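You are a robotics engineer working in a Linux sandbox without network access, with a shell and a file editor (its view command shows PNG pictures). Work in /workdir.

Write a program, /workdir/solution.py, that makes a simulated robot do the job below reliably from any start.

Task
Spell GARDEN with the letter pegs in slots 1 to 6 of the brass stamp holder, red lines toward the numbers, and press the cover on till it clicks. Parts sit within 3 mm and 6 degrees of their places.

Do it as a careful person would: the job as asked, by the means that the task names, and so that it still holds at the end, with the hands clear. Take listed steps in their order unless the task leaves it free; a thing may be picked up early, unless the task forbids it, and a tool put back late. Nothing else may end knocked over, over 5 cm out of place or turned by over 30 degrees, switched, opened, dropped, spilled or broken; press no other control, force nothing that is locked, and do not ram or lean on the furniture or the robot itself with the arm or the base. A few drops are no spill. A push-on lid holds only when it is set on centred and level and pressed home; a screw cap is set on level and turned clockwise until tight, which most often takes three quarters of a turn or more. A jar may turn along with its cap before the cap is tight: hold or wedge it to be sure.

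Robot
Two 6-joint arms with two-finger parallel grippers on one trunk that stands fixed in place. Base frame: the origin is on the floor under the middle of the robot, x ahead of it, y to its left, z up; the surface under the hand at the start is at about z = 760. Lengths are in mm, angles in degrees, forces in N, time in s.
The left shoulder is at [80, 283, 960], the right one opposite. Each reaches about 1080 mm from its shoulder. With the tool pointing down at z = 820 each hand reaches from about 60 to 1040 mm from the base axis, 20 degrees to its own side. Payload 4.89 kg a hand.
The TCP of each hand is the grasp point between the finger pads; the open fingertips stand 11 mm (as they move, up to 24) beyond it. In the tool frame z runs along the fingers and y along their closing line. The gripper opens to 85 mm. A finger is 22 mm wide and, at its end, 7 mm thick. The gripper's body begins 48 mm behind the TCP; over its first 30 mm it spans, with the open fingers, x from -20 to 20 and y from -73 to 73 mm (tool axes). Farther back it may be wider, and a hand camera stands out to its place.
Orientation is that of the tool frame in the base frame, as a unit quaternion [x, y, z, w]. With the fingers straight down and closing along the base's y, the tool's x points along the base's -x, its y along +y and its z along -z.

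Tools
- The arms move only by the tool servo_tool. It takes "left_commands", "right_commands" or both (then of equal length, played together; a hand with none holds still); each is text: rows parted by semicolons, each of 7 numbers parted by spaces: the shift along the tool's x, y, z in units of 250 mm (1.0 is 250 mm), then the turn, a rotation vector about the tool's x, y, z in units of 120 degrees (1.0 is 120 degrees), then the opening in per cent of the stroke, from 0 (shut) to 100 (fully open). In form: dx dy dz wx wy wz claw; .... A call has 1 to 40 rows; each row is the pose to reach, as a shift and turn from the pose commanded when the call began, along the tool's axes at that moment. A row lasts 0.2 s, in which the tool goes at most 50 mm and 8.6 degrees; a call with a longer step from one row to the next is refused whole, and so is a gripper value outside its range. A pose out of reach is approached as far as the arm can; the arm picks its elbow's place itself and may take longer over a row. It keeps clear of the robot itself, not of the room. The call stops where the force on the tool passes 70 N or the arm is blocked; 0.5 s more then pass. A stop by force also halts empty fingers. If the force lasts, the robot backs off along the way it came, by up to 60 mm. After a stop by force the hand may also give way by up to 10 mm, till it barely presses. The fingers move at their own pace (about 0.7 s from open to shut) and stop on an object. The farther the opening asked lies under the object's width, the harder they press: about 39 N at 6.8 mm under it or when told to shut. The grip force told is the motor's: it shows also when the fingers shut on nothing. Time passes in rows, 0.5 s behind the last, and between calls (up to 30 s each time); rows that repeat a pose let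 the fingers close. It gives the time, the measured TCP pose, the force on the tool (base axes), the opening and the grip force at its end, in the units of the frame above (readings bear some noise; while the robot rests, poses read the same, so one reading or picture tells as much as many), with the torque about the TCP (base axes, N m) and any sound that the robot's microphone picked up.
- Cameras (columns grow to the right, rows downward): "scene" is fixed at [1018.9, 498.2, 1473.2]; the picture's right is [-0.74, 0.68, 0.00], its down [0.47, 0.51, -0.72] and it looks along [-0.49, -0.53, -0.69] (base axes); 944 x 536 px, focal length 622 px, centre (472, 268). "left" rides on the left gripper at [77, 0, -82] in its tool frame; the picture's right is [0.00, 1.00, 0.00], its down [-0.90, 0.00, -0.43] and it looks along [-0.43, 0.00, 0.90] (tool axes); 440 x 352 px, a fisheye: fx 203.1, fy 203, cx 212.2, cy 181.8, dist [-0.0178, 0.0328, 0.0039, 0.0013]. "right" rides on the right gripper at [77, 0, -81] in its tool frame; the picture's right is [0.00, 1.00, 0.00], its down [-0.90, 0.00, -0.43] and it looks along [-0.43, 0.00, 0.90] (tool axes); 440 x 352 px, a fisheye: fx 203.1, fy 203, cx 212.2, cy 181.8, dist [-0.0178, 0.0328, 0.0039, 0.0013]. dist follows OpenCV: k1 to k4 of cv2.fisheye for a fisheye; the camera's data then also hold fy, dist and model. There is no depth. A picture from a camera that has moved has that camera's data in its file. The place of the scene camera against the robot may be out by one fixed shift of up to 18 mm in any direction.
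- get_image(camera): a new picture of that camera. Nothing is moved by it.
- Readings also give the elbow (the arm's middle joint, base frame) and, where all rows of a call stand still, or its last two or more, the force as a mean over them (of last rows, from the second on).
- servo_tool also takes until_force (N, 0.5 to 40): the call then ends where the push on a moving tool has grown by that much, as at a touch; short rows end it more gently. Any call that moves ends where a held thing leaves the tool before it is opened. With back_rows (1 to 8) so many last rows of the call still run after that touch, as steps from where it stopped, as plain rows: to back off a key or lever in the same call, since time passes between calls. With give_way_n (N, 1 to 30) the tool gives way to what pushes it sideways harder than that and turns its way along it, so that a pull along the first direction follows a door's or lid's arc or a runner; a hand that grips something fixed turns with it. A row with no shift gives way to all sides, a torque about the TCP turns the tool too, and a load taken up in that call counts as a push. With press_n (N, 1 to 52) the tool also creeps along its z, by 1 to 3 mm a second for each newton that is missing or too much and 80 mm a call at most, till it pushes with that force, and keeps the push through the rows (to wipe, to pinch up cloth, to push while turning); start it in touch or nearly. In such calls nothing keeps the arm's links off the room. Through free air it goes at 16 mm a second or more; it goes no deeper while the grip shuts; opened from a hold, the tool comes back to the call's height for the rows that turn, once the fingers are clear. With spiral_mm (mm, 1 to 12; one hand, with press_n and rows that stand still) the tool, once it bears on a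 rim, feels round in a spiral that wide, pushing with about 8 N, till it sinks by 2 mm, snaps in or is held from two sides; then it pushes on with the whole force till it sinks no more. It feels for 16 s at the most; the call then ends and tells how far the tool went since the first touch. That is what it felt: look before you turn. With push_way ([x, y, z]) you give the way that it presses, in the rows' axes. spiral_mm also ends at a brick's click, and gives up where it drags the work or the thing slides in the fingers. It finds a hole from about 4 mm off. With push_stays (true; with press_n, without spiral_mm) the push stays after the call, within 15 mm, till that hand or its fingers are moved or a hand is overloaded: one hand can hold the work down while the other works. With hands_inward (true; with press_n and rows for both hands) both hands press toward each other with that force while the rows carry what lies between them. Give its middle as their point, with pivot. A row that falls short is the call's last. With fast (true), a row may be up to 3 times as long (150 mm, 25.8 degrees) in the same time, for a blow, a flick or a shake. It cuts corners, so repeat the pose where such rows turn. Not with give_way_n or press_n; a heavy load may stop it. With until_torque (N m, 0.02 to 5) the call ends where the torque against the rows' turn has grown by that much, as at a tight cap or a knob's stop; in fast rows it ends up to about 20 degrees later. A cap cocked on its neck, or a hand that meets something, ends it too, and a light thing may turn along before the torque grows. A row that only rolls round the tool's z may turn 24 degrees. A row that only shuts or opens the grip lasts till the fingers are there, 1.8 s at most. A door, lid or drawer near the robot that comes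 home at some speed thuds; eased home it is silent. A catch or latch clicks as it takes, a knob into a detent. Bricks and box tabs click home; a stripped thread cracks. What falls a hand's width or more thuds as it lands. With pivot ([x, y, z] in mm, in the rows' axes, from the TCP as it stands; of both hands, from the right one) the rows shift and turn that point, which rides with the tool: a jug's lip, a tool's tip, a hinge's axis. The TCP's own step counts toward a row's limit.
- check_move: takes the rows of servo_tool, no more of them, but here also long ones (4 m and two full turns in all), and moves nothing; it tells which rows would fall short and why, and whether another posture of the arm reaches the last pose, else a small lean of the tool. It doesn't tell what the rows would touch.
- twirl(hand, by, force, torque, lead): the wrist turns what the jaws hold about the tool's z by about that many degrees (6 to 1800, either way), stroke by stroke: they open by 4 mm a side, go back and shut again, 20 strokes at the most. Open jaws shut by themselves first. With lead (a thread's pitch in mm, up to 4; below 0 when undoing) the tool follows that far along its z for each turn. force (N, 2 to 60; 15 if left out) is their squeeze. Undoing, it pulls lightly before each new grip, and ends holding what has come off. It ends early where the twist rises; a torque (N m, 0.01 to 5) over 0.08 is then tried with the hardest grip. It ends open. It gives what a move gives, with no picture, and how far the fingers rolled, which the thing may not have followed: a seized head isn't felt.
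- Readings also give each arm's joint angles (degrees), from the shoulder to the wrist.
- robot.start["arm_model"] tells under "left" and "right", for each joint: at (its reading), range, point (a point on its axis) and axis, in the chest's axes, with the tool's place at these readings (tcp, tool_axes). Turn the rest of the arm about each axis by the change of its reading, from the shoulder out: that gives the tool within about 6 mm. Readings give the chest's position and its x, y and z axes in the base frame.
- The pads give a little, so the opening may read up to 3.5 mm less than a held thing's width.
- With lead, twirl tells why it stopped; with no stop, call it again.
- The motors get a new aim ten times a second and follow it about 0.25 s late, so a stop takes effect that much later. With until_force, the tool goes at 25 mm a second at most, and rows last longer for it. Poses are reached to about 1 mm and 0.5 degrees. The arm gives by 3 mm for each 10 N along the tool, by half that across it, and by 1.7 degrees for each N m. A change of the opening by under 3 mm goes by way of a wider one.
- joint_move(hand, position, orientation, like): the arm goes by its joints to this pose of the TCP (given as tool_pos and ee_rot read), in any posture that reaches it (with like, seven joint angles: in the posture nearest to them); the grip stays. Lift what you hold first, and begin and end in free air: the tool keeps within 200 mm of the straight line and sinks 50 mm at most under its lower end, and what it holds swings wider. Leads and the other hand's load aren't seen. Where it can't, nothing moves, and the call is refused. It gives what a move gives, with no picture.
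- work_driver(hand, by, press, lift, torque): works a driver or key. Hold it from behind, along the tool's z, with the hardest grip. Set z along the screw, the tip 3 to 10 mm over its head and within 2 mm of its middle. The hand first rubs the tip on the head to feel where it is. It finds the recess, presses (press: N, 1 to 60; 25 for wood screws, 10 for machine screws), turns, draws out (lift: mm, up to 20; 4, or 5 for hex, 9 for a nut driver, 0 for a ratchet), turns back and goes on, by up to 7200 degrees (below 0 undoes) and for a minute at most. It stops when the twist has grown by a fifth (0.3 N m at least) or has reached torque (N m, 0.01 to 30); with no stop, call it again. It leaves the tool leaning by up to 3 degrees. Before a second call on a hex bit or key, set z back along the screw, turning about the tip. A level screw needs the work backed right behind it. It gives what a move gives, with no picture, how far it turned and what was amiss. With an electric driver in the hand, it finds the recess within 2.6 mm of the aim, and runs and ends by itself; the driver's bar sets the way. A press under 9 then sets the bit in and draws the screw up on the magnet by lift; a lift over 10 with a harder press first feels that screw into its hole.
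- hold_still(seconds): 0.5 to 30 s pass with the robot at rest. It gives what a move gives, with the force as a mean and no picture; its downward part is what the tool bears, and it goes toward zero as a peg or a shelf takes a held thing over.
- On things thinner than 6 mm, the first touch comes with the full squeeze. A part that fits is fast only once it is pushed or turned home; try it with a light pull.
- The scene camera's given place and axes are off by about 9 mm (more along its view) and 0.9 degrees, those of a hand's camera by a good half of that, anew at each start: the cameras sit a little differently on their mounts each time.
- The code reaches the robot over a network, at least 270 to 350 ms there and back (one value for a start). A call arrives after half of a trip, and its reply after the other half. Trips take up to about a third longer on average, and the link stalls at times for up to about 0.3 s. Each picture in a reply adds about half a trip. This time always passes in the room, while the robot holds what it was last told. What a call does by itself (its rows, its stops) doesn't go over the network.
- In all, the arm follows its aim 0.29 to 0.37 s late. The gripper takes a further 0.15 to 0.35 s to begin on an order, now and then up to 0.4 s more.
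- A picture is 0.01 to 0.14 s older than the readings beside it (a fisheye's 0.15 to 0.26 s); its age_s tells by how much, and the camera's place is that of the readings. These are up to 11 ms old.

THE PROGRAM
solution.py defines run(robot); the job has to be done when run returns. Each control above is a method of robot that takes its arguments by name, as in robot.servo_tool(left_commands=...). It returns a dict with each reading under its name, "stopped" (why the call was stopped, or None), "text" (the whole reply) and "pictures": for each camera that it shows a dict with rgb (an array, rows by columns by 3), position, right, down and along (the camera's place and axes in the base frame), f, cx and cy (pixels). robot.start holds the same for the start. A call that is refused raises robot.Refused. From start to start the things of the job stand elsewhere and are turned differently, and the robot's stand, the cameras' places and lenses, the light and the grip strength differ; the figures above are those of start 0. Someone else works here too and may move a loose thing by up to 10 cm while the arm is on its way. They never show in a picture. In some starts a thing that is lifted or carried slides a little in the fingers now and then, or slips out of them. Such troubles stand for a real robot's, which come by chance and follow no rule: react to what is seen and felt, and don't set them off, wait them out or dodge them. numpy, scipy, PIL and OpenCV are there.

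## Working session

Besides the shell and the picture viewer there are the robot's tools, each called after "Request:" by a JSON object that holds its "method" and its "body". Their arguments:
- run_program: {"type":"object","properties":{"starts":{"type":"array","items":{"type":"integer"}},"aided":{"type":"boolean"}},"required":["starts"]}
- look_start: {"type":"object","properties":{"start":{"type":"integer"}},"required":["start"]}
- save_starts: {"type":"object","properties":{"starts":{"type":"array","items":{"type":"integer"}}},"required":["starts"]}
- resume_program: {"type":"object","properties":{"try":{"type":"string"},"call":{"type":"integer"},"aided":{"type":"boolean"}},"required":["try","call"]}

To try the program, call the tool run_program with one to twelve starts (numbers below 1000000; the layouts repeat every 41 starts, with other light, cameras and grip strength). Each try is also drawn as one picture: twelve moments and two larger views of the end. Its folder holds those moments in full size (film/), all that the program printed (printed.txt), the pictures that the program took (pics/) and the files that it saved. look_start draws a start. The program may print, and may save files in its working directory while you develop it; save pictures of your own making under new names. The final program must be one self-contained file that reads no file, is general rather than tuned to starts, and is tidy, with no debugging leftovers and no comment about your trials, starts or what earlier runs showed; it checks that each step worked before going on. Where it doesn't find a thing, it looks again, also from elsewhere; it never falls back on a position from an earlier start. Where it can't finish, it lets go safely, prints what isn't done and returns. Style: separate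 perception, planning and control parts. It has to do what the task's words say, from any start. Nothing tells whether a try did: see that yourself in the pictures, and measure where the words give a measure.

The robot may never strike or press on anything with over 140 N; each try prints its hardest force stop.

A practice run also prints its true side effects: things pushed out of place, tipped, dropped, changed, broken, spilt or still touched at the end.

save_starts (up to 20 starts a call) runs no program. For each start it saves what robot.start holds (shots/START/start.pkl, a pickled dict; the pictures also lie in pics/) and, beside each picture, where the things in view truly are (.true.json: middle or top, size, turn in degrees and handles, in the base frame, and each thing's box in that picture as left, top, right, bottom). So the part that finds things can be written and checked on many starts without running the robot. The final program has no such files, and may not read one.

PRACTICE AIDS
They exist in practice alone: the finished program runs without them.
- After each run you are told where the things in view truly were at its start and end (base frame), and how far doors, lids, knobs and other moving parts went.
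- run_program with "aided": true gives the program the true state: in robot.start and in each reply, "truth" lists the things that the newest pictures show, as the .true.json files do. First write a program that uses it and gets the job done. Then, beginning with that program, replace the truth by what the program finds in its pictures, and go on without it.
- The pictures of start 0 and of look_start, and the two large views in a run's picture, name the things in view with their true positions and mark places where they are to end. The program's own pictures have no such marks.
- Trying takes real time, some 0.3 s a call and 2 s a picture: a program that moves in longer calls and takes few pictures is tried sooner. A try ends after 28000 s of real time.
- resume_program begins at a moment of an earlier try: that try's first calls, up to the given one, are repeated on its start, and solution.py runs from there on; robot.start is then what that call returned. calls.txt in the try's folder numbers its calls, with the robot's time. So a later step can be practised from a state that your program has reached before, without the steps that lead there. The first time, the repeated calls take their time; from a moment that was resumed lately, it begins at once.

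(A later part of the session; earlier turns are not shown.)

View /workdir/runs/032_start123/film.png

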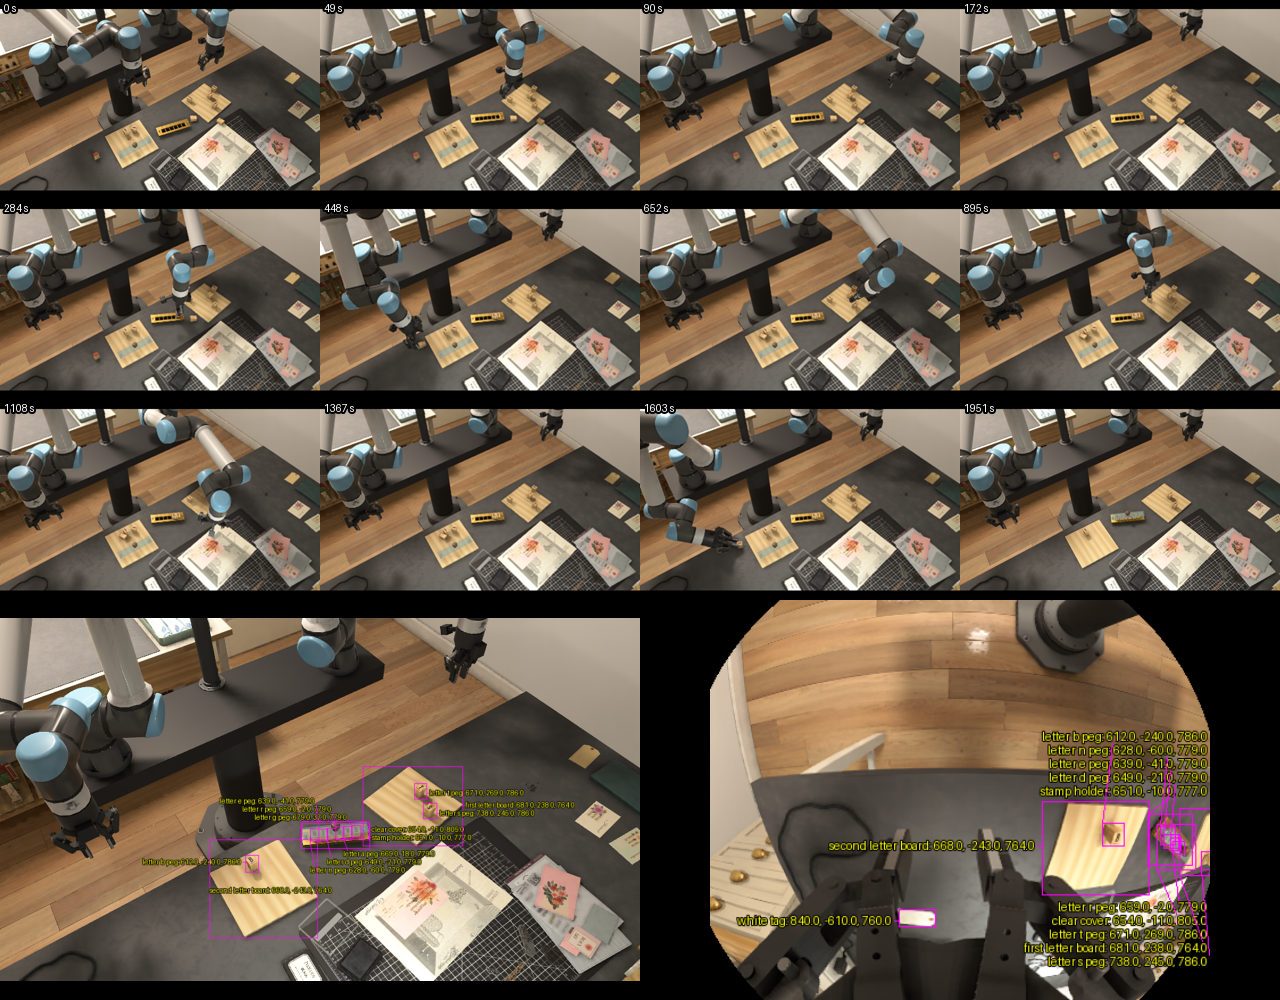

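```bash
cd /workdir && awk '$1>440 && $1<1700' runs/032_start123/notes.txt | grep -v "^ *[0-9.]* *view" | grep -E "TRUE|PRINT|survey|search_around|> examine|take|put_down|regrip|candidate|Peg\(R" | cut -c1-210 | head -150
```

```text
 442.6   > candidate [R]
 442.6    > examine [Peg(None mid [ 600.27 -379.61  776.03] yaw 175.1 z[-0.08 -0.96 -0.26] like 0.00 ev 0.00)]
 458.1     < find_pegs [Peg(R mid [ 601.1  -368.72  773.26] yaw 175.1 z[-0.09 -0.99  0.11] like 0.97 ev 1.49)] cpu 0.4
 458.1   < candidate Peg(R mid [ 601.1  -368.72  773.26] yaw 175.1 z[-0.09 -0.99  0.11] like 0.97 ev 1.49) cpu 0.6
 458.1   < regrip [Pickup(right w21 open 33 cost 2.5 <[ -0.   -21.03   3.14] yaw 90.0 z[ 0.    0.87 -0.5 ]>) _] cpu 0.7
 458.1   > pick_peg [Peg(R mid [ 601.1  -368.72  773.26] yaw 175.1 z[-0.09 -0.99  0.11] like 0.97 ev 1.49)
 463.7    < confirm_peg Peg(R mid [ 601.28 -368.64  773.14] yaw 174.8 z[-0.09 -0.99  0.11] like 0.97 ev 1.43) cpu 0.1
 463.7    > take [right <[ 599.37 -387.72  796.45] yaw -95.0 z[ 0.04  0.4  -0.92]>]
 470.4         TRUE letter r peg [602.0, -368.0, 773.0] yaw 174.0 tilt 83 [758.0, 789.0]
 470.4   > put_down [right]
 475.5        TRUE letter r peg [604.0, -325.0, 858.0] yaw 93.0 tilt 45 [833.0, 883.0]
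 478.7        TRUE letter r peg [624.0, -266.0, 781.0] yaw -60.0 tilt 90 [768.0, 794.0]
 478.7        TRUE letter b peg [612.0, -240.0, 786.0] yaw 92.0 tilt 0 [768.0, 805.0]
 480.3  PRINT set_letter: the right hand lost what it held
 480.3  > search_around [[ 617.4 -311.8  863.4]]
 489.7   > candidate [R]
 489.7    > examine [Peg(None mid [ 623.54 -263.62  780.8 ] yaw 124.4 z[ 0.82  0.57 -0.01] like 0.00 ev 1.08)]
 504.1    > survey [{'left': [(700, -20), (560, 150), (850, 150), (700, 350), (560, 540), (780, 560)], 'right': [(560, -40), (850, -40), (700, -240), (560, -460), (800, -460)]}]
 550.1    > examine [Peg(None mid [ 625.14 -265.64  780.41] yaw -58.2 z[ 0.85  0.53 -0.  ] like 0.92 ev 0.79)]
 589.6    > examine [Peg(E mid [628.32 158.35 786.28] yaw -81.7 z[0. 0. 1.] like 0.97 ev 1.18)]
 610.9    > examine [Peg(S mid [738.64 245.03 786.49] yaw -174.4 z[0. 0. 1.] like 0.97 ev 1.25)]
 626.0    > examine [Peg(D mid [646.94 323.15 786.63] yaw 104.0 z[0. 0. 1.] like 0.98 ev 1.20)]
 641.4    > examine [Peg(T mid [671.17 269.43 786.69] yaw 2.8 z[0. 0. 1.] like 0.98 ev 1.16)]
 656.7    > examine [Peg(D mid [646.85 323.18 786.81] yaw 104.1 z[0. 0. 1.] like 0.99 ev 1.78)]
 672.1    > examine [Peg(T mid [670.99 269.33 786.98] yaw 3.2 z[0. 0. 1.] like 0.98 ev 1.18)]
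 687.3    > examine [Peg(D mid [646.8  323.26 786.89] yaw 104.1 z[0. 0. 1.] like 0.98 ev 1.75)]
 702.6    > examine [Peg(T mid [671.14 269.25 786.77] yaw 3.2 z[0. 0. 1.] like 0.98 ev 1.19)]
 718.0    > examine [Peg(D mid [646.9  323.14 786.89] yaw 104.3 z[0. 0. 1.] like 0.99 ev 1.74)]
 733.3    > examine [Peg(T mid [671.3  268.89 786.08] yaw 2.8 z[0. 0. 1.] like 0.99 ev 1.22)]
 748.7    > examine [Peg(D mid [646.99 323.01 786.83] yaw 104.1 z[0. 0. 1.] like 0.99 ev 1.81)]
 764.0    > survey [{'left': [(805, 60), (615, 60), (615, 250), (805, 250), (805, 440), (615, 440)], 'right': [(805, -130), (615, -130), (615, -340), (805, -340)]}]
 806.3    > examine [Peg(None mid [ 624.97 -264.25  780.52] yaw 123.2 z[0.84 0.54 0.04] like 0.00 ev 0.78)]
 843.3    > examine [Peg(D mid [646.89 323.88 786.23] yaw 103.0 z[0. 0. 1.] like 0.92 ev 0.89)]
 863.6    > examine [Peg(S mid [738.81 245.05 786.31] yaw -175.7 z[0. 0. 1.] like 0.98 ev 1.48)]
 878.9    > examine [Peg(E mid [628.23 158.36 786.81] yaw -81.0 z[0. 0. 1.] like 0.98 ev 1.16)]
 894.2    > examine [Peg(T mid [671.31 269.04 786.76] yaw 2.4 z[0. 0. 1.] like 0.98 ev 1.05)]
 909.3    > examine [Peg(D mid [646.92 323.13 786.88] yaw 104.2 z[0. 0. 1.] like 0.99 ev 1.73)]
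 924.5    > examine [Peg(T mid [671.22 269.25 786.68] yaw 3.6 z[0. 0. 1.] like 0.98 ev 1.15)]
 940.0    > examine [Peg(D mid [646.87 322.9  786.81] yaw 104.5 z[0. 0. 1.] like 0.99 ev 1.79)]
 955.2    > examine [Peg(T mid [670.96 269.22 786.75] yaw 3.2 z[0. 0. 1.] like 0.99 ev 1.18)]
 970.4    > examine [Peg(D mid [647.01 323.26 786.84] yaw 104.2 z[0. 0. 1.] like 0.99 ev 1.77)]
 985.8    > examine [Peg(T mid [671.21 269.17 786.67] yaw 3.0 z[0. 0. 1.] like 0.99 ev 1.19)]
1001.0    > examine [Peg(D mid [646.88 323.12 786.8 ] yaw 104.6 z[0. 0. 1.] like 0.99 ev 1.75)]
1016.1  PRINT set_letter: the peg R is not to be seen
1016.1   > candidate [R]
1016.1    > survey [{'left': [(700, -20), (560, 150), (850, 150), (700, 350), (560, 540), (780, 560)], 'right': [(560, -40), (850, -40), (700, -240), (560, -460), (800, -460)]}]
1063.0    > examine [Peg(None mid [906.98  89.89 763.73] yaw -176.1 z[ 0.07 -0.99 -0.14] like 0.00 ev 0.65)]
1108.1    > examine [Peg(B mid [ 612.17 -239.68  786.32] yaw 92.2 z[0. 0. 1.] like 0.97 ev 1.13)]
1129.9    > examine [Peg(None mid [ 625.01 -265.79  780.38] yaw -61.1 z[ 0.88  0.48 -0.01] like 0.00 ev 0.89)]
1144.9    > examine [Peg(T mid [671.1  268.96 786.74] yaw 2.9 z[0. 0. 1.] like 0.97 ev 0.75)]
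1165.6    > examine [Peg(E mid [628.02 158.07 786.34] yaw -80.0 z[0. 0. 1.] like 0.98 ev 1.02)]
1181.4    > examine [Peg(S mid [738.43 244.95 786.5 ] yaw -175.9 z[0. 0. 1.] like 0.98 ev 1.50)]
1196.4    > examine [Peg(D mid [646.84 323.18 786.67] yaw 104.2 z[0. 0. 1.] like 0.99 ev 1.78)]
1211.9    > examine [Peg(T mid [671.31 269.2  786.57] yaw 3.3 z[0. 0. 1.] like 0.98 ev 1.17)]
1227.2    > examine [Peg(D mid [647.07 323.07 786.89] yaw 104.2 z[0. 0. 1.] like 0.99 ev 1.80)]
1242.6    > examine [Peg(T mid [671.26 269.12 786.5 ] yaw 2.7 z[0. 0. 1.] like 0.99 ev 1.14)]
1257.8    > examine [Peg(D mid [646.94 323.17 786.78] yaw 104.3 z[0. 0. 1.] like 0.98 ev 1.77)]
1273.2    > examine [Peg(T mid [671.11 269.32 786.68] yaw 3.5 z[0. 0. 1.] like 0.98 ev 1.12)]
1288.5    > survey [{'left': [(805, 60), (615, 60), (615, 250), (805, 250), (805, 440), (615, 440)], 'right': [(805, -130), (615, -130), (615, -340), (805, -340)]}]
1324.7    > examine [Peg(None mid [ 625.12 -265.02  780.25] yaw 120.5 z[ 0.86  0.51 -0.02] like 0.00 ev 1.01)]
1360.5    > examine [Peg(T mid [670.74 269.16 786.75] yaw 3.6 z[0. 0. 1.] like 0.93 ev 0.64)]
1381.2    > examine [Peg(E mid [628.16 158.31 786.74] yaw -82.2 z[0. 0. 1.] like 0.95 ev 0.77)]
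1396.4    > examine [Peg(S mid [738.53 245.12 786.91] yaw -176.3 z[0. 0. 1.] like 0.98 ev 1.36)]
1411.4    > examine [Peg(T mid [671.2  269.08 786.95] yaw 2.4 z[0. 0. 1.] like 0.99 ev 1.06)]
1426.9    > examine [Peg(S mid [738.65 244.98 786.45] yaw -175.8 z[0. 0. 1.] like 0.98 ev 1.47)]
1442.3    > examine [Peg(T mid [671.22 269.21 786.93] yaw 1.9 z[0. 0. 1.] like 0.99 ev 1.05)]
1457.5    > examine [Peg(S mid [738.45 244.99 786.54] yaw -175.9 z[0. 0. 1.] like 0.98 ev 1.48)]
1473.1    > examine [Peg(T mid [671.46 269.19 787.18] yaw 2.2 z[0. 0. 1.] like 0.99 ev 1.05)]
1488.5    > examine [Peg(D mid [647.07 323.15 786.79] yaw 104.3 z[0. 0. 1.] like 0.99 ev 1.78)]
1503.8    > examine [Peg(T mid [671.2  269.27 786.35] yaw 2.4 z[0. 0. 1.] like 0.99 ev 1.15)]
1519.3    > examine [Peg(D mid [647.08 323.16 786.89] yaw 104.3 z[0. 0. 1.] like 0.99 ev 1.76)]
1534.7   < candidate Peg(None mid [ 624.44 -265.63  781.15] yaw -60.1 z[ 0.87  0.5  -0.02] like 0.96 ev 0.99) cpu 70.6
1534.7   < regrip [Pickup(right w37 open 49 cost 4.1 <[  0.   -23.01 -18.5 ] yaw 0.0 z[0. 1. 0.]>) _] cpu 0.8
1544.9    > take [right <[ 623.73 -264.32  801.36] yaw -61.6 z[ 0.04  0.02 -1.  ]>]
1550.7         TRUE letter r peg [625.0, -265.0, 781.0] yaw -62.0 tilt 89 [768.0, 794.0]
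1550.7   > put_down [right]
1555.6        TRUE letter r peg [599.0, -301.0, 836.0] yaw -120.0 tilt 92 [822.0, 849.0]
1559.7        TRUE letter r peg [599.0, -301.0, 782.0] yaw -120.0 tilt 92 [768.0, 795.0]
1561.3        TRUE letter r peg [599.0, -301.0, 781.0] yaw -120.0 tilt 90 [768.0, 794.0]
1563.0   > candidate [R]
1563.0    > examine [Peg(None mid [ 599.68 -299.61  779.15] yaw -120.0 z[ 0.87 -0.5   0.  ] like 0.00 ev 0.00)]
1572.7   < candidate Peg(None mid [ 599.68 -300.84  781.  ] yaw -120.2 z[ 0.86 -0.5  -0.01] like 0.96 ev 0.78) cpu 0.6
1572.7   < regrip [Pickup(right w21 open 33 cost 2.7 <[ -0.   -21.03   3.14] yaw 90.0 z[ 0.    0.87 -0.5 ]>) _] cpu 0.8
1579.0    > take [right <[ 618.44 -312.34  801.93] yaw -29.7 z[-0.43  0.27 -0.86]>]
1585.3   > put_down [right]
1590.5        TRUE letter r peg [610.0, -321.0, 859.0] yaw 152.0 tilt 81 [841.0, 878.0]
1595.6        TRUE letter r peg [606.0, -371.0, 859.0] yaw -2.0 tilt 30 [835.0, 882.0]
1598.5        TRUE letter r peg [600.0, -380.0, 838.0] yaw -31.0 tilt 1 [819.0, 857.0]
1603.3        TRUE letter r peg [601.0, -380.0, 779.0] yaw -31.0 tilt 1 [760.0, 798.0]
1604.9        TRUE letter r peg [601.0, -380.0, 778.0] yaw -31.0 tilt 0 [760.0, 797.0]
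1607.6   > candidate [R]
1607.6    > examine [Peg(None mid [ 600.59 -379.98  779.37] yaw -29.8 z[-0. -0.  1.] like 0.00 ev 0.00)]
1625.3     < find_pegs [Peg(R mid [ 600.99 -380.21  778.67] yaw -30.8 z[0. 0. 1.] like 0.99 ev 2.19)] cpu 0.4
1625.3   < candidate Peg(R mid [ 600.99 -380.21  778.67] yaw -30.8 z[0. 0. 1.] like 0.99 ev 2.19) cpu 0.6
1625.3   > pick_peg [Peg(R mid [ 600.99 -380.21  778.67] yaw -30.8 z[0. 0. 1.] like 0.99 ev 2.19)
1633.1    < confirm_peg Peg(R mid [ 600.75 -379.58  778.68] yaw -30.4 z[0. 0. 1.] like 0.99 ev 1.85) cpu 0.2
1633.1    > take [right <[ 602.47 -380.59  810.19] yaw -30.4 z[ 0.  0. -1.]>]
1642.4         TRUE letter r peg [592.0, -280.0, 778.0] yaw -43.0 tilt 90 [768.0, 789.0]
1644.0  PRINT set_letter: the right hand lost what it held
1644.0  > search_around [[ 634.7 -157.5  881.9]]
1653.8   > candidate [R]
1653.8    > examine [Peg(None mid [ 591.51 -279.7   777.91] yaw 11.2 z[-0.72  0.69  0.03] like 0.91 ev 0.60)]
1671.6   < candidate Peg(None mid [ 591.55 -279.38  778.49] yaw -45.1 z[-0.74  0.67  0.06] like 0.93 ev 0.89) cpu 1.0
1671.6   < regrip [Pickup(right w37 open 49 cost 4.0 <[ 23.01  -0.   -18.5 ] yaw 90.0 z[-1.  0.  0.]>) _] cpu 0.6
1680.8    > take [right <[ 591.91 -281.07  799.62] yaw 45.6 z[-0.04  0.05 -1.  ]>]
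1686.9         TRUE letter r peg [591.0, -280.0, 778.0] yaw -43.0 tilt 88 [767.0, 790.0]
1686.9   > put_down [right]
1691.8        TRUE letter r peg [601.0, 59.0, 832.0] yaw 133.0 tilt 92 [821.0, 844.0]
1696.9        TRUE letter r peg [600.0, 61.0, 771.0] yaw 133.0 tilt 92 [760.0, 782.0]
1698.5        TRUE letter r peg [600.0, 61.0, 770.0] yaw -42.0 tilt 90 [760.0, 781.0]
```

```bash
cd /workdir && awk '$1>478 && $1<592' runs/032_start123/notes.txt | cut -c1-200 | head -120; cat parts/e_pegs.py
```

```text
 478.7        TRUE letter r peg [624.0, -266.0, 781.0] yaw -60.0 tilt 90 [768.0, 794.0]
 478.7        TRUE letter b peg [612.0, -240.0, 786.0] yaw 92.0 tilt 0 [768.0, 805.0]
 480.3      . right 1 {} [ 617.4 -311.8  863.4] err [-0.1  0.1  0.2] F [0.2, 0.0, -0.2] M [-0.01, -0.02, -0.01] w 21.2 0.0 []
 480.3  PRINT set_letter: the right hand lost what it held
 480.3  > search_around [[ 617.4 -311.8  863.4]]
 484.7   view63 right search_around/overviews/look [ 608.7 -377.8  914.9]
 487.2   view64 right search_around/overviews/look [ 728.6 -316.9  914.8]
 489.7   view65 right search_around/overviews/look [ 608.  -257.5  914.6]
 489.7    < letters_seated {0: np.float64(-0.07184997124786448), 1: np.float64(-0.3129570682168551)} cpu 0.0
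 489.7    < letters_seated {0: np.float64(-0.6591915547767868), 1: np.float64(-0.44216143908396316)} cpu 0.0
 489.7   < find_holder None cpu 0.2
 489.7    < letters_seated {0: np.float64(-0.15234951287010565), 1: np.float64(-0.5372221555126853)} cpu 0.0
 489.7    < letters_seated {0: np.float64(0.3577421585830719), 1: np.float64(-0.3044505650834726)} cpu 0.0
 489.7   < find_holder None cpu 0.2
 489.7    < letters_seated {0: np.float64(-0.5399457847466066), 1: np.float64(-0.2844941543926488)} cpu 0.0
 489.7    < letters_seated {0: np.float64(-0.10349472135508134), 1: np.float64(0.3640148640882422)} cpu 0.0
 489.7   < find_holder None cpu 0.2
 489.7   < find_pegs [Peg(B mid [ 612.21 -239.81  786.8 ] yaw 91.8 z[0. 0. 1.] like 0.98 ev 1.44)
 489.7  > set_letter [2]
 489.7   > candidate [R]
 489.7    > examine [Peg(None mid [ 623.54 -263.62  780.8 ] yaw 124.4 z[ 0.82  0.57 -0.01] like 0.00 ev 1.08)]
 498.8     view66 right candidate/examine/look [ 578.5 -289.7  834. ]
 504.1     view67 right candidate/examine/look [ 615.9 -271.6  853.6]
 504.1     < find_pegs [Peg(N mid [ 622.73 -197.99  787.21] yaw -50.7 z[0. 0. 1.] like 0.99 ev 1.42)
 504.1    > survey [{'left': [(700, -20), (560, 150), (850, 150), (700, 350), (560, 540), (780, 560)], 'right': [(560, -40), (850, -40), (700, -240), (560, -460), (800, -460)]}]
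 511.4       . right 1 {} [ 499.8 -530.6  980.3] err [-0.22 -0.49  0.12] F [0.9, -0.6, 1.3] M [0.02, -0.01, 0.02] w 85.3 0.0 []
 515.7     view68 left survey/overviews/look [701.2 -22.1 924. ]
 518.6     view69 left survey/overviews/look [560.6 148.3 923.2]
 521.9     view70 left survey/overviews/look [850.9 147.4 922.7]
 524.9     view71 left survey/overviews/look [703.  348.5 923.8]
 528.0     view72 left survey/overviews/look [563.  538.5 924.7]
 530.9     view73 left survey/overviews/look [781.7 556.7 923.9]
 537.7     view74 right survey/overviews/look [561.7 -46.  913.2]
 541.0     view75 right survey/overviews/look [850.7 -46.  913.8]
 544.0     view76 right survey/overviews/look [ 701.9 -246.2  914.7]
 547.1     view77 right survey/overviews/look [ 560.7 -467.3  916.2]
 550.1     view78 right survey/overviews/look [ 800.3 -465.6  913.4]
 550.1     < find_cover <[ 712.51 -245.73  792.12] yaw 87.2 z[0. 0. 1.]> cpu 12.9
 550.1     < find_pegs [Peg(B mid [ 612.63 -240.    786.13] yaw 90.9 z[0. 0. 1.] like 0.98 ev 1.38)
 550.1    > examine [Peg(None mid [ 625.14 -265.64  780.41] yaw -58.2 z[ 0.85  0.53 -0.  ] like 0.92 ev 0.79)]
 584.3     view79 right candidate/examine/look [ 579.  -288.1  835.6]
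 589.6     view80 right candidate/examine/look [ 616.9 -271.5  854.2]
 589.6     < find_pegs [Peg(N mid [ 622.77 -198.    786.76] yaw -51.2 z[0. 0. 1.] like 0.99 ev 1.43)
 589.6    > examine [Peg(E mid [628.32 158.35 786.28] yaw -81.7 z[0. 0. 1.] like 0.97 ev 1.18)]


# ======================================================================================
# Perception: the pegs
# ======================================================================================

@dataclass(eq=False)
class Peg:
    """A peg as last seen; letter is None while its face is unread."""
    pose: Pose
    letter: str | None
    likeness: float = 0.0
    evidence: float = 0.0
    examined: bool = False

    @property
    def middle(self):
        return self.pose(PEG_MIDDLE)

    @property
    def solid(self):
        return PEG.at(self.pose)

    @property
    def upright(self):
        return self.pose.R[2, 2] > 0.985


FACE_STEP = 0.75
FACE_X, FACE_Y = FACE_STEP * np.arange(-11, 12), FACE_STEP * np.arange(-15, 16)
FACE_POINTS = grid(FACE_X, FACE_Y, [0])


@lru_cache(maxsize=None)
def print_on(letter):
    """How much the print darkens a peg's face, on a grid four times as fine as FACE_POINTS."""
    if letter is None:
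        return np.mean([print_on(each) for each in GLYPHS], 0)
    x, y = np.meshgrid(np.linspace(FACE_X[0], FACE_X[-1], 4 * len(FACE_X) - 3),
                       np.linspace(FACE_Y[0], FACE_Y[-1], 4 * len(FACE_Y) - 3), indexing="ij")
    points, away = np.dstack([x, y - GLYPH_MIDDLE]), np.inf
    for stroke in GLYPHS[letter]:
        for a, b in itertools.pairwise(np.array(stroke, float)):
            share = np.clip((points - a) @ (b - a) / norm(b - a) ** 2, 0, 1)
            away = np.minimum(away, norm(points - a - share[..., None] * (b - a)))
    ink = ramp(np.maximum(away - GLYPH_STROKE / 2, np.abs(points[..., 1]) - GLYPH_HEIGHT / 2), 0.1, -0.1)
    line = ramp(np.maximum(np.abs(x) - 7.1, np.abs(y - RED_LINE[1]) - 0.8), 0.1, -0.1)
    return np.float32(ink + 0.75 * line)


def expected_face(letter, blur_x, blur_y):
    fine = cv2.GaussianBlur(print_on(letter), (0, 0), sigmaX=4 * blur_y / FACE_STEP, sigmaY=4 * blur_x / FACE_STEP)
    return -fine[::4, ::4].ravel()


def standard(values):
    return unit(values - values.mean(-1, keepdims=True))


class FaceMatch:
    """Compares the face of a peg in one view with the print of a letter, shading aside."""

    def __init__(self, view, pose, screens=NOTHING):
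        self.view = view
        seen = view.shows(pose(FACE_POINTS), screens)
        facing = unit(view.eye.p - pose.p) @ pose.R[:, 2]
        self.usable = facing > 0.3 and seen.mean() > 0.8
        if self.usable:
            self.seen = seen
            pixels_per_mm = norm(view.project(pose(np.eye(3)[:2])) - view.project(pose.p))
            self.blur, self.sharpness = 0.9 / pixels_per_mm, np.sqrt(pixels_per_mm.prod())
            x, y, _ = FACE_POINTS[seen].T
            self.shading = np.linalg.qr(np.c_[np.ones(len(x)), x, y, x * y])[0]

    def detail(self, values):
        return unit(values - self.shading @ (values @ self.shading))

    def observed(self, pose):
        """The print on the face: its brightness as a share of what it would be without the strokes."""
        face = sample(self.view.rgb, self.view.project(pose(FACE_POINTS)))[:, 1].reshape(len(FACE_X), -1) + 5
        blank = cv2.morphologyEx(face, cv2.MORPH_CLOSE, cv2.getStructuringElement(cv2.MORPH_ELLIPSE, (9, 15)))
        return self.detail((face / blank).ravel()[self.seen])

    def likeness(self, pose):
        """The best correlation with each letter, within a small shift."""
        seen = np.array([self.observed(pose @ Pose(shift)) for shift in 0.3 * grid(range(-3, 4), range(-3, 4), [0])])
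        return np.array([(seen @ self.expected(letter)).max() for letter in GLYPHS])

    def expected(self, letter):
        return self.detail(expected_face(letter, *self.blur)[self.seen])

    def term(self, letter):
        expected = self.expected(letter)
        return lambda pose: 25 * self.sharpness * (self.observed(pose) - expected)


def face_matches(views, pose, screens=NOTHING):
    return [match for match in (FaceMatch(view, pose, screens) for view in views) if match.usable]


def read_letter(views, pose, screens=NOTHING):
    """The letter on a peg's face and its likeness, or None where the views leave it in doubt."""
    matches = face_matches(views, pose, screens)
    if not matches:
        return None, 0.0
    likeness = np.average([match.likeness(pose) for match in matches], 0, [match.sharpness ** 4 for match in matches])
    second, best = np.sort(likeness)[-2:]
    sure = best > 0.85 and 1 - second > 1.25 * (1 - best) and max(match.sharpness for match in matches) > 0.55
    return list(GLYPHS)[likeness.argmax()] if sure else None, best


PEG_EDGES = [edge for edge in box_edges(PEG[:1]) + box_edges(PEG[1:]) if np.abs(edge[0][:2]).max() > 12
             or min(edge[0][2], edge[1][2]) < -HEAD_LENGTH]
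PEG_OUTLINE = Outline(PEG_EDGES, 4.0, lambda inner, outer: norm(inner - outer) / 1.5, solid=PEG)


def fit_peg(views, pose, letter, spread, reaches=(3, 2, 2), screens=NOTHING):
    def measure(at, reach):
        faces = [match.term(letter) for match in face_matches(views, at, screens)]
        return faces + [PEG_OUTLINE.marks(view, at, reach, screens) for view in views]
    return fit(pose, spread, reaches, measure)


EDGE_PROBES = np.array([[a + share * (b - a) for share in (0.2, 0.5, 0.8)] for a, b, _, _ in PEG_EDGES])
WOOD_PROBES = np.vstack([grid((-w, w), (-7, 7), z) for w, z in ((10.5, (-4, -14)), (9, (-23, -31)))]
                        + [grid((-5.5, 5.5), (-w, w), z) for w, z in ((13, (-4, -14)), (11, (-23, -31)))])
FOOT_PROBES = grid((-6, 0, 6), (-8, 0, 8), [-PEG_LENGTH])
RIM_PROBES = np.vstack([grid((-9, 9), (-7, 0, 7), [1 - PEG_LENGTH]), grid((-5, 0, 5), (-11, 11), [1 - PEG_LENGTH])])
LINE_PROBES = RED_LINE + grid((-4, 0, 4), [0], [0])
PRINT_CHOICE = np.flatnonzero((np.abs(FACE_POINTS[:, :2] / FACE_STEP % 3) < 0.5).all(1))
PRINT_LOOK = standard(expected_face(None, 1.3, 1.3)[PRINT_CHOICE])


def peg_evidence(view, R, p):
    """How well a view bears out each of many peg poses: above zero for, below zero against."""
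    R, p = np.float32(R), np.float32(p)
    eye = np.einsum("ni,nij->nj", np.float32(view.eye.p) - p, R)
    solid = PEG.grown(-0.4)

    def probe(points):
        pixels = view.project(np.float32(points) @ R.transpose(0, 2, 1) + p[:, None])
        cues = sample(view.cues, pixels)
        return pixels, cues, (cues[..., 3] > 0.9) & ~solid.hide(eye[:, None], points)

    def mean(values, seen):
        return (values * seen).sum(1) / (seen.sum(1) + 1e-3)

    pixels, _, seen = probe(EDGE_PROBES.reshape(-1, 3))
    pixels, seen = pixels.reshape(len(p), -1, 3, 2), seen.reshape(len(p), -1, 3)
    along = pixels[:, :, 2] - pixels[:, :, 0]
    slopes = (sample(view.slopes, pixels) * seen[..., None]).sum(2) / (seen.sum(2)[..., None] + 1e-3)
    steep = norm(slopes[..., 0::2] * unit(along)[..., 1:] - slopes[..., 1::2] * unit(along)[..., :1])
    edges = mean(steep / (steep + 0.05) - 0.4, seen.sum(2) * norm(along))
    _, cues, seen = probe(WOOD_PROBES)
    wood = mean(cues[..., 0] - 1, seen)
    _, cues, seen = probe(RIM_PROBES)
    rim = mean(cues[..., 1] - 0.1, seen) * (R[:, 2, 2] < 0.9)
    facing = unit(eye - PEG_MIDDLE)[:, 2]
    _, cues, seen = probe(FOOT_PROBES)
    foot = mean(cues[..., 1] - 0.6, seen) * ramp(-facing, 0.1, 0.45)
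    _, cues, seen = probe(FACE_POINTS[PRINT_CHOICE])
    face = (standard(cues[..., 2]) @ PRINT_LOOK - 0.5) * ramp(seen.mean(1), 0.7, 0.9)
    _, cues, seen = probe(LINE_PROBES)
    face = (face + 0.3 * mean(cues[..., 1] - 0.2, seen)) * ramp(facing, 0.15, 0.5)
    return 3 * edges + 2 * wood + 0.5 * rim + 1.5 * foot + 2 * face


def evidence_for(views, pose):
    return np.mean([max(peg_evidence(view, pose.R[None], pose.p[None])[0], -0.5) for view in views])


def patches(view, mask, table, least_area, most_area):
    """The patches of a mask that cover so many square mm of a peg, each as (grain, view, middle pixel)."""
    _, _, stats, middles = cv2.connectedComponentsWithStats(np.uint8(mask & (view.open_field > 0.9)))
    spots = []
    for area, pixel in zip(stats[1:, cv2.CC_STAT_AREA], middles[1:]):
        grain = view.grain(view.meet(pixel, table + 25))
        if area >= 4 and least_area < area * grain ** 2 < most_area and grain < 1.8:
            spots.append((grain, view, pixel))
    return spots


def red_spots(view, table):
    """What may be the red line or the red foot of a peg."""
    return patches(view, (view.cues[..., 1] > 0.35) & (view.rgb[..., 0] - view.rgb[..., 2] > 20), table, 6, 700)


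def ink_spots(view, table):
    """What may be the letter on a peg: it still shows where glare has bleached the red line."""
    blank = cv2.morphologyEx(view.rgb, cv2.MORPH_CLOSE, cv2.getStructuringElement(cv2.MORPH_ELLIPSE, (9, 9)))
    wooden = (tint(blank, WARMTH) > 0.06) | (blank[..., 0] > 245)
    return patches(view, wooden & (view.rgb[..., 0] < 0.8 * blank[..., 0]), table, 45, 230)


def turns(leans, rolls, yaws):
    return Rotation.from_euler("ZYZ", grid(yaws, leans, rolls), degrees=True).as_matrix()


STANDING = turns([0], [0], range(0, 360, 12))
FALLEN = np.concatenate([turns([25, 55, 87], range(0, 360, 90), range(0, 360, 15)),
                         turns([180], [0], range(0, 180, 15))])


def guesses(view, pixel, levels, attitudes):
    """Poses of a peg resting on one of these levels that put its letter or one of its red parts at this pixel."""
    eye, ray = view.eye.p, view.ray(pixel)
    lowest = (attitudes[:, 2] @ PEG.corners.reshape(-1, 3).T).min(1)
    rim = RED_FOOT + UP + attitudes[:, 2] * [9, 11, 0]
    facing, standing = -attitudes[..., 2] @ ray, attitudes[:, 2, 2] > 0.95
    R, p = [], []
    for anchor, shown in ((RED_LINE, facing > 0.1), ([0, GLYPH_MIDDLE, 0], standing), (RED_FOOT, facing < -0.1),
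                          (rim, (np.abs(facing) < 0.6) & ~standing)):
        arm = np.einsum("nij,nj->ni", attitudes, np.broadcast_to(anchor, rim.shape))
        for level in levels:
            R.append(attitudes[shown])
            p.append((eye + ray * ((level - lowest + arm[:, 2] - eye[2]) / ray[2])[:, None] - arm)[shown])
    return np.concatenate(R), np.concatenate(p)


def search_peg(views, R, p, spread):
    """The pose best borne out near the guesses, by trying ever smaller random changes."""
    random, score = np.random.default_rng(0), np.zeros(0)
    kept_R, kept_p = R[:0], p[:0]
    for keep, scale in ((12, 1.0), (8, 0.7), (4, 0.5), (2, 0.3), (1, 0.0)):
        score = np.r_[score, np.mean([np.maximum(peg_evidence(view, R, p), -0.5) for view in views], 0)]
        best = np.argsort(-score)[:keep]
        kept_R, kept_p, score = np.r_[kept_R, R][best], np.r_[kept_p, p][best], score[best]
        if score[0] < -0.25:
            break
        parent = np.arange(200) % len(best)
        step = random.normal(size=(200, 6)) * spread * scale
        R = Rotation.from_rotvec(step[:, 3:], degrees=True).as_matrix() @ kept_R[parent]
        p = kept_p[parent] + (kept_R[parent] - R) @ PEG_MIDDLE + step[:, :3]
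    return Pose(kept_p[0], kept_R[0]), score[0]


def refine_peg(views, pose, screens=NOTHING, height_doubt=2.0):
    """Fit a peg closely and read it."""
    if pose.R[2, 2] > 0.985:
        pose, spread = Pose(pose.p, rot_z(pose.yaw)), [3, 3, height_doubt, 0, 0, 6]
    else:
        spread = [3, 3, 3, 5, 5, 5]
    pose = fit_peg(views, pose, None, spread, screens=screens)
    options = [Pose(pose.p, pose.R @ rot_z(turn)) for turn in (0, 180)]
    pose = max(options, key=lambda option: read_letter(views, option, screens)[1])
    pose = fit_peg(views, pose, read_letter(views, pose, screens)[0], spread, (2, 2), screens)
    return Peg(pose, *read_letter(views, pose, screens), evidence_for(views, pose))


def find_pegs(views, table, wanted, holder, filled):
    """The loose pegs in these views, among the places that wanted(point) accepts."""
    red, ink = (sorted((spot for view in views for spot in find(view, table)), key=lambda spot: spot[0])
                for find in (red_spots, ink_spots))
    seated = sum((RED_STRIPE.at(holder @ seat(slot)) for slot in filled), NOTHING)
    pegs = []
    for spots, attitudes, spread in ((red + ink, STANDING, np.array([1.5, 1.5, 0.7, 0, 0, 5])),
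                                     (red, FALLEN, np.array([2, 2, 1, 4, 4, 7]))):
        for _, view, pixel in spots:
            point, sight = view.meet(pixel, table + 25), (view.eye.p, view.meet(pixel, table)[None])
            if not wanted(point) or sum((peg.solid for peg in pegs), seated).grown(3.0).hide(*sight)[0]:
                continue
            levels = [0, BOARD_HEIGHT] + [HOLDER_HEIGHT, PEG_LENGTH] * HOLDER.at(holder).grown(20).hide(*sight).sum()
            chosen = best_views(views, point, 3) or [view]
            pose, score = search_peg(chosen, *guesses(view, pixel, table + np.array(levels), attitudes), spread)
            if score > 0.3:
                peg = refine_peg(chosen, pose)
                believed = peg.likeness > 0.85 or attitudes is FALLEN and peg.evidence > 0.6
                believed &= peg.upright or not HOLDER.at(holder).grown(5.0).hold(peg.middle)
                taken = [other.middle for other in pegs] + [(holder @ seat(slot))(PEG_MIDDLE) for slot in filled]
                if believed and all(norm(peg.middle - middle) > 18 for middle in taken):
                    pegs.append(peg)
    return pegs


def confirm_peg(view, peg, table, screens=NOTHING):
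    """The peg fitted anew to one close view, or None if it is no longer there."""
    if peg.upright:
        standing = [peg.pose.at_height(level + PEG_LENGTH) for level in (table, table + BOARD_HEIGHT)]
        seen = max((refine_peg([view], pose, screens, 0.0) for pose in standing),
                   key=lambda option: option.likeness - norm(option.middle - peg.middle) / 300)
        seen = seen if seen.letter else refine_peg([view], peg.pose, screens)
        return seen if seen.letter and norm(seen.middle - peg.middle) < 10 else None
    pose = fit_peg([view], peg.pose, peg.letter, [1, 1, 1, 2, 2, 2], screens=screens)
    evidence = evidence_for([view], pose)
    return Peg(pose, peg.letter, peg.likeness, evidence, peg.examined) if evidence > 0.15 else None


def find_held_peg(view, expected, letter):
    """The pose of a held peg, which may have slid down between the pads; None if it doesn't show its letter."""
    for match in face_matches([view], expected):
        misfit = match.term(letter)
        pose = min((expected @ Pose([0, 0, -slide]) for slide in range(-5, 11)), key=lambda at: norm(misfit(at)))
        pose = fit(pose, [0.15, 0.7, 2, 0, 0, 1], range(3), lambda *_: [misfit])
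        if face_likeness([view], pose, letter) > 0.6:
            return pose
    return None


def face_likeness(views, pose, letter):
    """How like this letter the face is in the view that shows it best; zero if none shows it."""
    return max((match.likeness(pose)[list(GLYPHS).index(letter)] for match in face_matches(views, pose)), default=0.0)


def letters_seated(views, holder, filled):
    return {slot: face_likeness(views, holder @ seat(slot), WORD[slot]) for slot in filled}


def right_along_its_length(view, holder, filled, screens=NOTHING):
    """The long edges would also suit a holder that has slid along them; the cross edges and the letters would not."""
    edges = holder_outline(filled, only_across=True).marks(view, holder, 2.0, screens).hits(holder)
    reads = [(match.likeness(holder @ seat(slot)), list(GLYPHS).index(WORD[slot])) for slot in filled
             for match in face_matches([view], holder @ seat(slot), screens)]
    letters = [likeness[due] >= max(0.6, likeness.max()) for likeness, due in reads]
    return (len(edges) < 5 or edges.mean() > 0.55) and (len(letters) < 2 or np.mean(letters) >= 0.5)


def track_holder(view, holder, filled, screens=NOTHING):
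    """The holder's pose fitted anew to one view, or None if it has left its place."""
    outline = holder_outline(filled)

    def fitted(start, reaches):
        return fit_outline(outline, [view], start, [1.5, 1.5, 0, 0, 0, 0.3], reaches, screens)

    def misses(pose):
        hits = outline.marks(view, pose, 2.0, screens).hits(pose)
        return (np.sum(~hits) + 8) / (len(hits) + 8)

    pose = min((fitted(holder, reaches) for reaches in ((2, 2, 2), (5, 3, 2, 2))), key=misses)
    by_whole_slots = min(misses(fitted(pose @ Pose([SLOT_PITCH * count, 0, 0]), (2, 2))) for count in (-2, -1, 1, 2))
    suits = agreement(outline, [view], pose, screens) > 0.65 and misses(pose) < by_whole_slots + 0.05
    return pose if suits and right_along_its_length(view, pose, filled, screens) else None


def find_holder(view, table, filled):
    """The holder's pose, if this view shows it."""
    body, score = spot_holder(view, table, filled)
    outline, rated = holder_outline(filled), []
    body = fit_outline(HOLDER_BODY, [view], body, [6, 6, 2 if filled else 8, 0, 0, 3], (10, 6, 3, 2))
    for pose in both_ways(body):
        pose = fit_outline(outline, [view], pose, [1, 1, 1, 0, 0, 1], (2, 2))
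        share, letters = agreement(outline, [view], pose), letters_seated([view], pose, filled)
        rated.append((share + sum(letters.values()) / len(WORD), share, pose))
    _, share, pose = max(rated, key=lambda entry: entry[0])
    found = score > 0.25 and share > 0.6 and right_along_its_length(view, pose, filled)
    return pose.at_height(table + HOLDER_HEIGHT) if found else None
```

```bash
cd /workdir && cat dev.py; cat parts/c_views.py | sed -n 1,140p
```

```text
"""offline helpers: load the parts, load logs"""
import sys,pickle,glob,json,time,os
from mont import montage
from truth import start_truth
SRC=''.join(open(f).read() for f in sorted(glob.glob('/workdir/parts/[a-y]_*.py')))
open('/workdir/tmp/allparts.py','w').write(SRC)
sys.path.insert(0,'/workdir/tmp')
from allparts import *
np.set_printoptions(precision=2,suppress=True,linewidth=170)
def u8(a): return np.clip(a,0,255).astype(np.uint8)
def load_old(run):
    L=pickle.load(open(f'runs/{run}/log.pkl','rb')); cams={}; V=[]
    for l in L:
        if l['side']=='scene': continue
        if l['side'] not in cams: cams[l['side']]=Camera(l['pic'],Pose(*l['pose']))
        v=View(l['pic']['rgb'],cams[l['side']],Pose(*l['pose']),min(85,l.get('width',85))); v.tag=l['tag']; v.side=l['side']; v.truth=l.get('truth'); V.append(v)
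    return V,cams
E12=[(i,j) for i in range(8) for j in range(i) if bin(i^j).count('1')==1]
def crop(v,p,half,k):
    c=np.round(v.project(np.array(p,float))).astype(int); org=c-half
    M=np.array([[k,0,-org[0]*k+(k-1)/2],[0,k,-org[1]*k+(k-1)/2]],float)
    return cv2.warpAffine(u8(v.rgb),M,(int(2*half*k),int(2*half*k)),flags=cv2.INTER_CUBIC),org
def whole(v,k=1): return cv2.resize(u8(v.rgb),None,fx=k,fy=k,interpolation=cv2.INTER_CUBIC)
def dots(im,uv,k,org=(0,0),col=(0,255,0),r=1):
    for q in uv: cv2.circle(im,tuple((((q-org+.5)*k-.5)*16).astype(int)),r*16,col,-1,cv2.LINE_AA,4)
def draw(im,v,B,k,org=(0,0),col=(0,255,0)):
    for c in B.corners:
        for i,j in E12:
            uv=v.project(c[i]+np.linspace(0,1,8)[:,None]*(c[j]-c[i]))
            cv2.polylines(im,[(((uv-org+.5)*k-.5)*16).astype(np.int32)],False,col,1,cv2.LINE_AA,4)
def load_cal(run):
    V,cams=load_old(run); s=int(run.split('start')[1]); M=pickle.load(open('tmp/mounts2.pkl','rb'))
    for side in cams:
        if (s,side) in M: cams[side].mount=Pose(*M[s,side])
    return V,cams
def flat(v,pose,w,h,res):
    u=(np.arange(int(w*res))+.5)/res-w/2; t=-((np.arange(int(h*res))+.5)/res-h/2)
    P=pose.p+u[None,:,None]*pose.R[:,0]+t[:,None,None]*pose.R[:,1]
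    m=v.project(P).astype(np.float32)
    return cv2.remap(v.rgb,m[...,0],m[...,1],cv2.INTER_CUBIC)
def top_pose(t): return Pose(t['centre'],rot_z(t['yaw'])).at_height(t['foot_top_z'][1])
def load(run):
    L=pickle.load(open(f'/workdir/runs/{run}/log.pkl','rb')); V=[]; cams={}
    for n,l in enumerate(L['views']):
        key=(l['side'],l['mount'][0].tobytes())
        if key not in cams: cams[key]=Camera(L['start']['pictures'][l['side']],Pose(L['start'][l['side']+'_tool_pos'],Rotation.from_quat(L['start'][l['side']+'_ee_rot']).as_matrix())); cams[key].mount=Pose(*l['mount'])
        v=View(l['pic']['rgb'],cams[key],Pose(*l['pose']),l['width']); v.n=n; v.tag=l['tag']; v.side=l['side']; v.t=l['t']; v.filled=l['filled']
        v.truth={t['name']:t for t in l['truth'] or []}; v.holder=l['holder'] and Pose(*l['holder']); v.grip=l['grip'] and Pose(*l['grip']); V.append(v)
    return V
def held_letter(v):
    p=(v.tool@v.grip.inv())(PEG_MIDDLE); c=[(norm(p-t['centre']),k[7].upper(),t) for k,t in v.truth.items() if 'peg' in k]
    return min(c,key=lambda c:c[0]) if c else (99,None,None)
def true_holder(V,v):
    """holder pose from the truth of the nearest view that has it (rounded to 1 mm and 1 degree)"""
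    t=min((w for w in V if 'stamp holder' in w.truth),key=lambda w:abs(w.n-v.n-0.1*0)).truth['stamp holder']
    return Pose([t['centre'][0],t['centre'][1],t['foot_top_z'][0]+20],rot_z(t['yaw']))@Pose([0,3,0])
def show(ims,cols,labels=None): cv2.imwrite('/workdir/tmp/a.png',montage(ims,cols,labels=labels))
def load_best(run):
    V=load(run); M=pickle.load(open('/workdir/tmp/best_mounts.pkl','rb'))
    for v in V:
        if (run,v.side) in M: v.camera.mount=Pose(*M[run,v.side])
    return V
def runs_of(args): return [r.split('/')[-1] for p in args for r in sorted(glob.glob(f'/workdir/runs/{p}*')) if os.path.exists(r+'/log.pkl')]


# ======================================================================================
# Perception: pictures and the fitting of shapes to them
# ======================================================================================

class Camera:
    """A hand's fisheye camera; mount is its pose in the tool frame."""

    FIELD = 60.0

    def __init__(self, picture, tool):
        axes = np.array([picture["right"], picture["down"], picture["along"]]).T
        self.given_mount = tool.inv() @ Pose(picture["position"], Rotation.from_matrix(axes).as_matrix())
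        self.mount = self.given_mount
        self.focal = np.array([picture["f"], picture["fy"]], np.float32)
        self.centre = np.array([picture["cx"], picture["cy"]], np.float32)
        self.dist = np.array(picture["dist"], np.float32)
        rows, columns = picture["rgb"].shape[:2]
        self.rays = self.directions(grid(range(rows), range(columns))[:, ::-1]).reshape(rows, columns, 3)
        self.field = np.pad(np.float32(self.rays[3:-3, 3:-3, 2] > np.cos(np.radians(self.FIELD))), 3)

    def spread(self, angle):
        k, square = self.dist, angle * angle
        return angle * (1 + square * (k[0] + square * (k[1] + square * (k[2] + square * k[3]))))

    def pixels(self, points):
        radius = np.sqrt(points[..., 0] ** 2 + points[..., 1] ** 2) + 1e-6
        scale = self.spread(np.arctan2(radius, points[..., 2])) / radius
        return points[..., :2] * scale[..., None] * self.focal + self.centre

    def directions(self, pixels):
        flat = (pixels - self.centre) / self.focal
        angles = np.linspace(0, np.pi / 2, 400)
        angle = np.interp(norm(flat), self.spread(angles), angles)[..., None]
        return np.concatenate([unit(flat) * np.sin(angle), np.cos(angle)], -1)


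def sample(image, pixels):
    """The image's values at these (column, row) places; zero outside it."""
    places = pixels.reshape(-1, 2).astype(np.float32)
    padded = np.resize(places, (len(places) // 512 + 1, 512, 2))
    values = cv2.remap(image, padded, None, cv2.INTER_LINEAR).reshape((-1,) + image.shape[2:])
    return values[:len(places)].reshape(pixels.shape[:-1] + image.shape[2:])


def blurred(image, sigma):
    return cv2.GaussianBlur(image, (0, 0), sigma)


def ramp(value, low, high):
    """0 at low, 1 at high, level beyond them."""
    return np.clip((value - low) / (high - low), 0, 1)


def tint(rgb, weights):
    """A mix of the colour channels, as a share of the brightness."""
    return rgb @ np.float32(weights) / (rgb.max(-1) + 30)


REDNESS, WARMTH, YELLOWNESS, BLUENESS = (1, -2, 1), (1, 0, -1), (0, 1, -1), (-1, 0.6, 0.4)


class View:
    """A picture from a hand, with the tool's pose and opening at that time."""

    def __init__(self, rgb, camera, tool, opening):
        self.camera, self.tool, self.gripper = camera, tool, hand(round(opening))[:7].grown(0.5)
        self.rgb = self.balanced(rgb.astype(np.float32))

    @staticmethod
    def balanced(rgb):
        """Take out the colour cast: the table and the gripper are grey."""
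        greyish = (np.ptp(rgb, axis=2) < 0.25 * rgb.max(2)) & (rgb.max(2) > 30) & (rgb.max(2) < 170)
        if greyish.sum() < 500:
            return rgb
        cast = np.median(rgb[greyish] / rgb[greyish].mean(1, keepdims=True), axis=0)
        return np.minimum(rgb * (cast.max() / cast), 255)

    @property
    def eye(self):
        return self.tool @ self.camera.mount

    def project(self, points, mount=None):
        eye = self.eye if mount is None else self.tool @ mount
        return self.camera.pixels((points - eye.p.astype(points.dtype)) @ eye.R.astype(points.dtype))

    def ray(self, pixel):
        return self.eye.R @ self.camera.directions(np.asarray(pixel, float))

    def meet(self, pixel, z):
        """Where the pixel's ray comes to this height."""
        ray = self.ray(pixel)
        return self.eye.p + ray * (z - self.eye.p[2]) / min(ray[2], -0.05)

    @cached_property
    def open_field(self):
        """1 where the picture shows the room, 0 where it shows the hand or the lens's rim."""
        mount, rays = self.camera.mount, self.camera.rays[::2, ::2]
        hidden = self.gripper.hide(mount.p, mount(300 * rays.reshape(-1, 3))).reshape(rays.shape[:2])
        return cv2.resize(np.float32(~hidden), self.rgb.shape[1::-1]) * self.camera.field

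    @cached_property
    def cues(self):
        """Per pixel: how wooden, how red, how green-bright, and whether the room shows."""
        redness = tint(blurred(self.rgb, 0.7), REDNESS)
        around = (cv2.medianBlur(np.uint8(np.clip(128 + 250 * redness, 0, 255)), 15) - np.float32(128)) / 250
        red = ramp(redness - np.clip(around, -0.15, 0.1), 0.02, 0.25)
        wooden = ramp(tint(self.rgb, WARMTH), 0.04, 0.14) * ramp(redness, 0.3, 0.15)
        wooden = np.maximum(wooden, 0.7 * ramp(self.rgb[..., 0], 240, 252))
        return np.dstack([wooden, red, blurred(self.rgb[..., 1], 0.8), self.open_field])

    @cached_property
    def slopes(self):
        """Per pixel: the gradients of brightness and of warmth, along columns and rows."""
        rgb = blurred(self.rgb, 1.0)
        layers = [np.log(rgb[..., 1] + 25), 2 * tint(rgb, WARMTH)]
        return np.dstack([slope for layer in layers for slope in np.gradient(layer)[::-1]])

    def grain(self, point):
        """The size of a pixel at this point."""
        return norm(point - self.eye.p) / self.camera.focal[0]

    def shows(self, points, screens=NOTHING):
        hidden = (self.gripper.at(self.tool) + screens).hide(self.eye.p, points)
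        return (sample(self.camera.field, self.project(points)) > 0.9) & ~hidden

    def level_patch(self, z):
        """A square of points at this height over which the view looks; rows run along x."""
        ticks = np.arange(-240, 240, 2.5)
        return grid(ticks, ticks, [0]).reshape(len(ticks), -1, 3) + self.meet((self.camera.centre[0], 130), z)

    def colours_at(self, points):
        pixels = self.project(points)
        return sample(blurred(self.rgb, 0.8), pixels), sample(self.open_field, pixels) > 0.9


def best_views(views, point, count):
    """The views that show a point closest."""
    near = point + grid((-12, 12), (-12, 12), [0])
```

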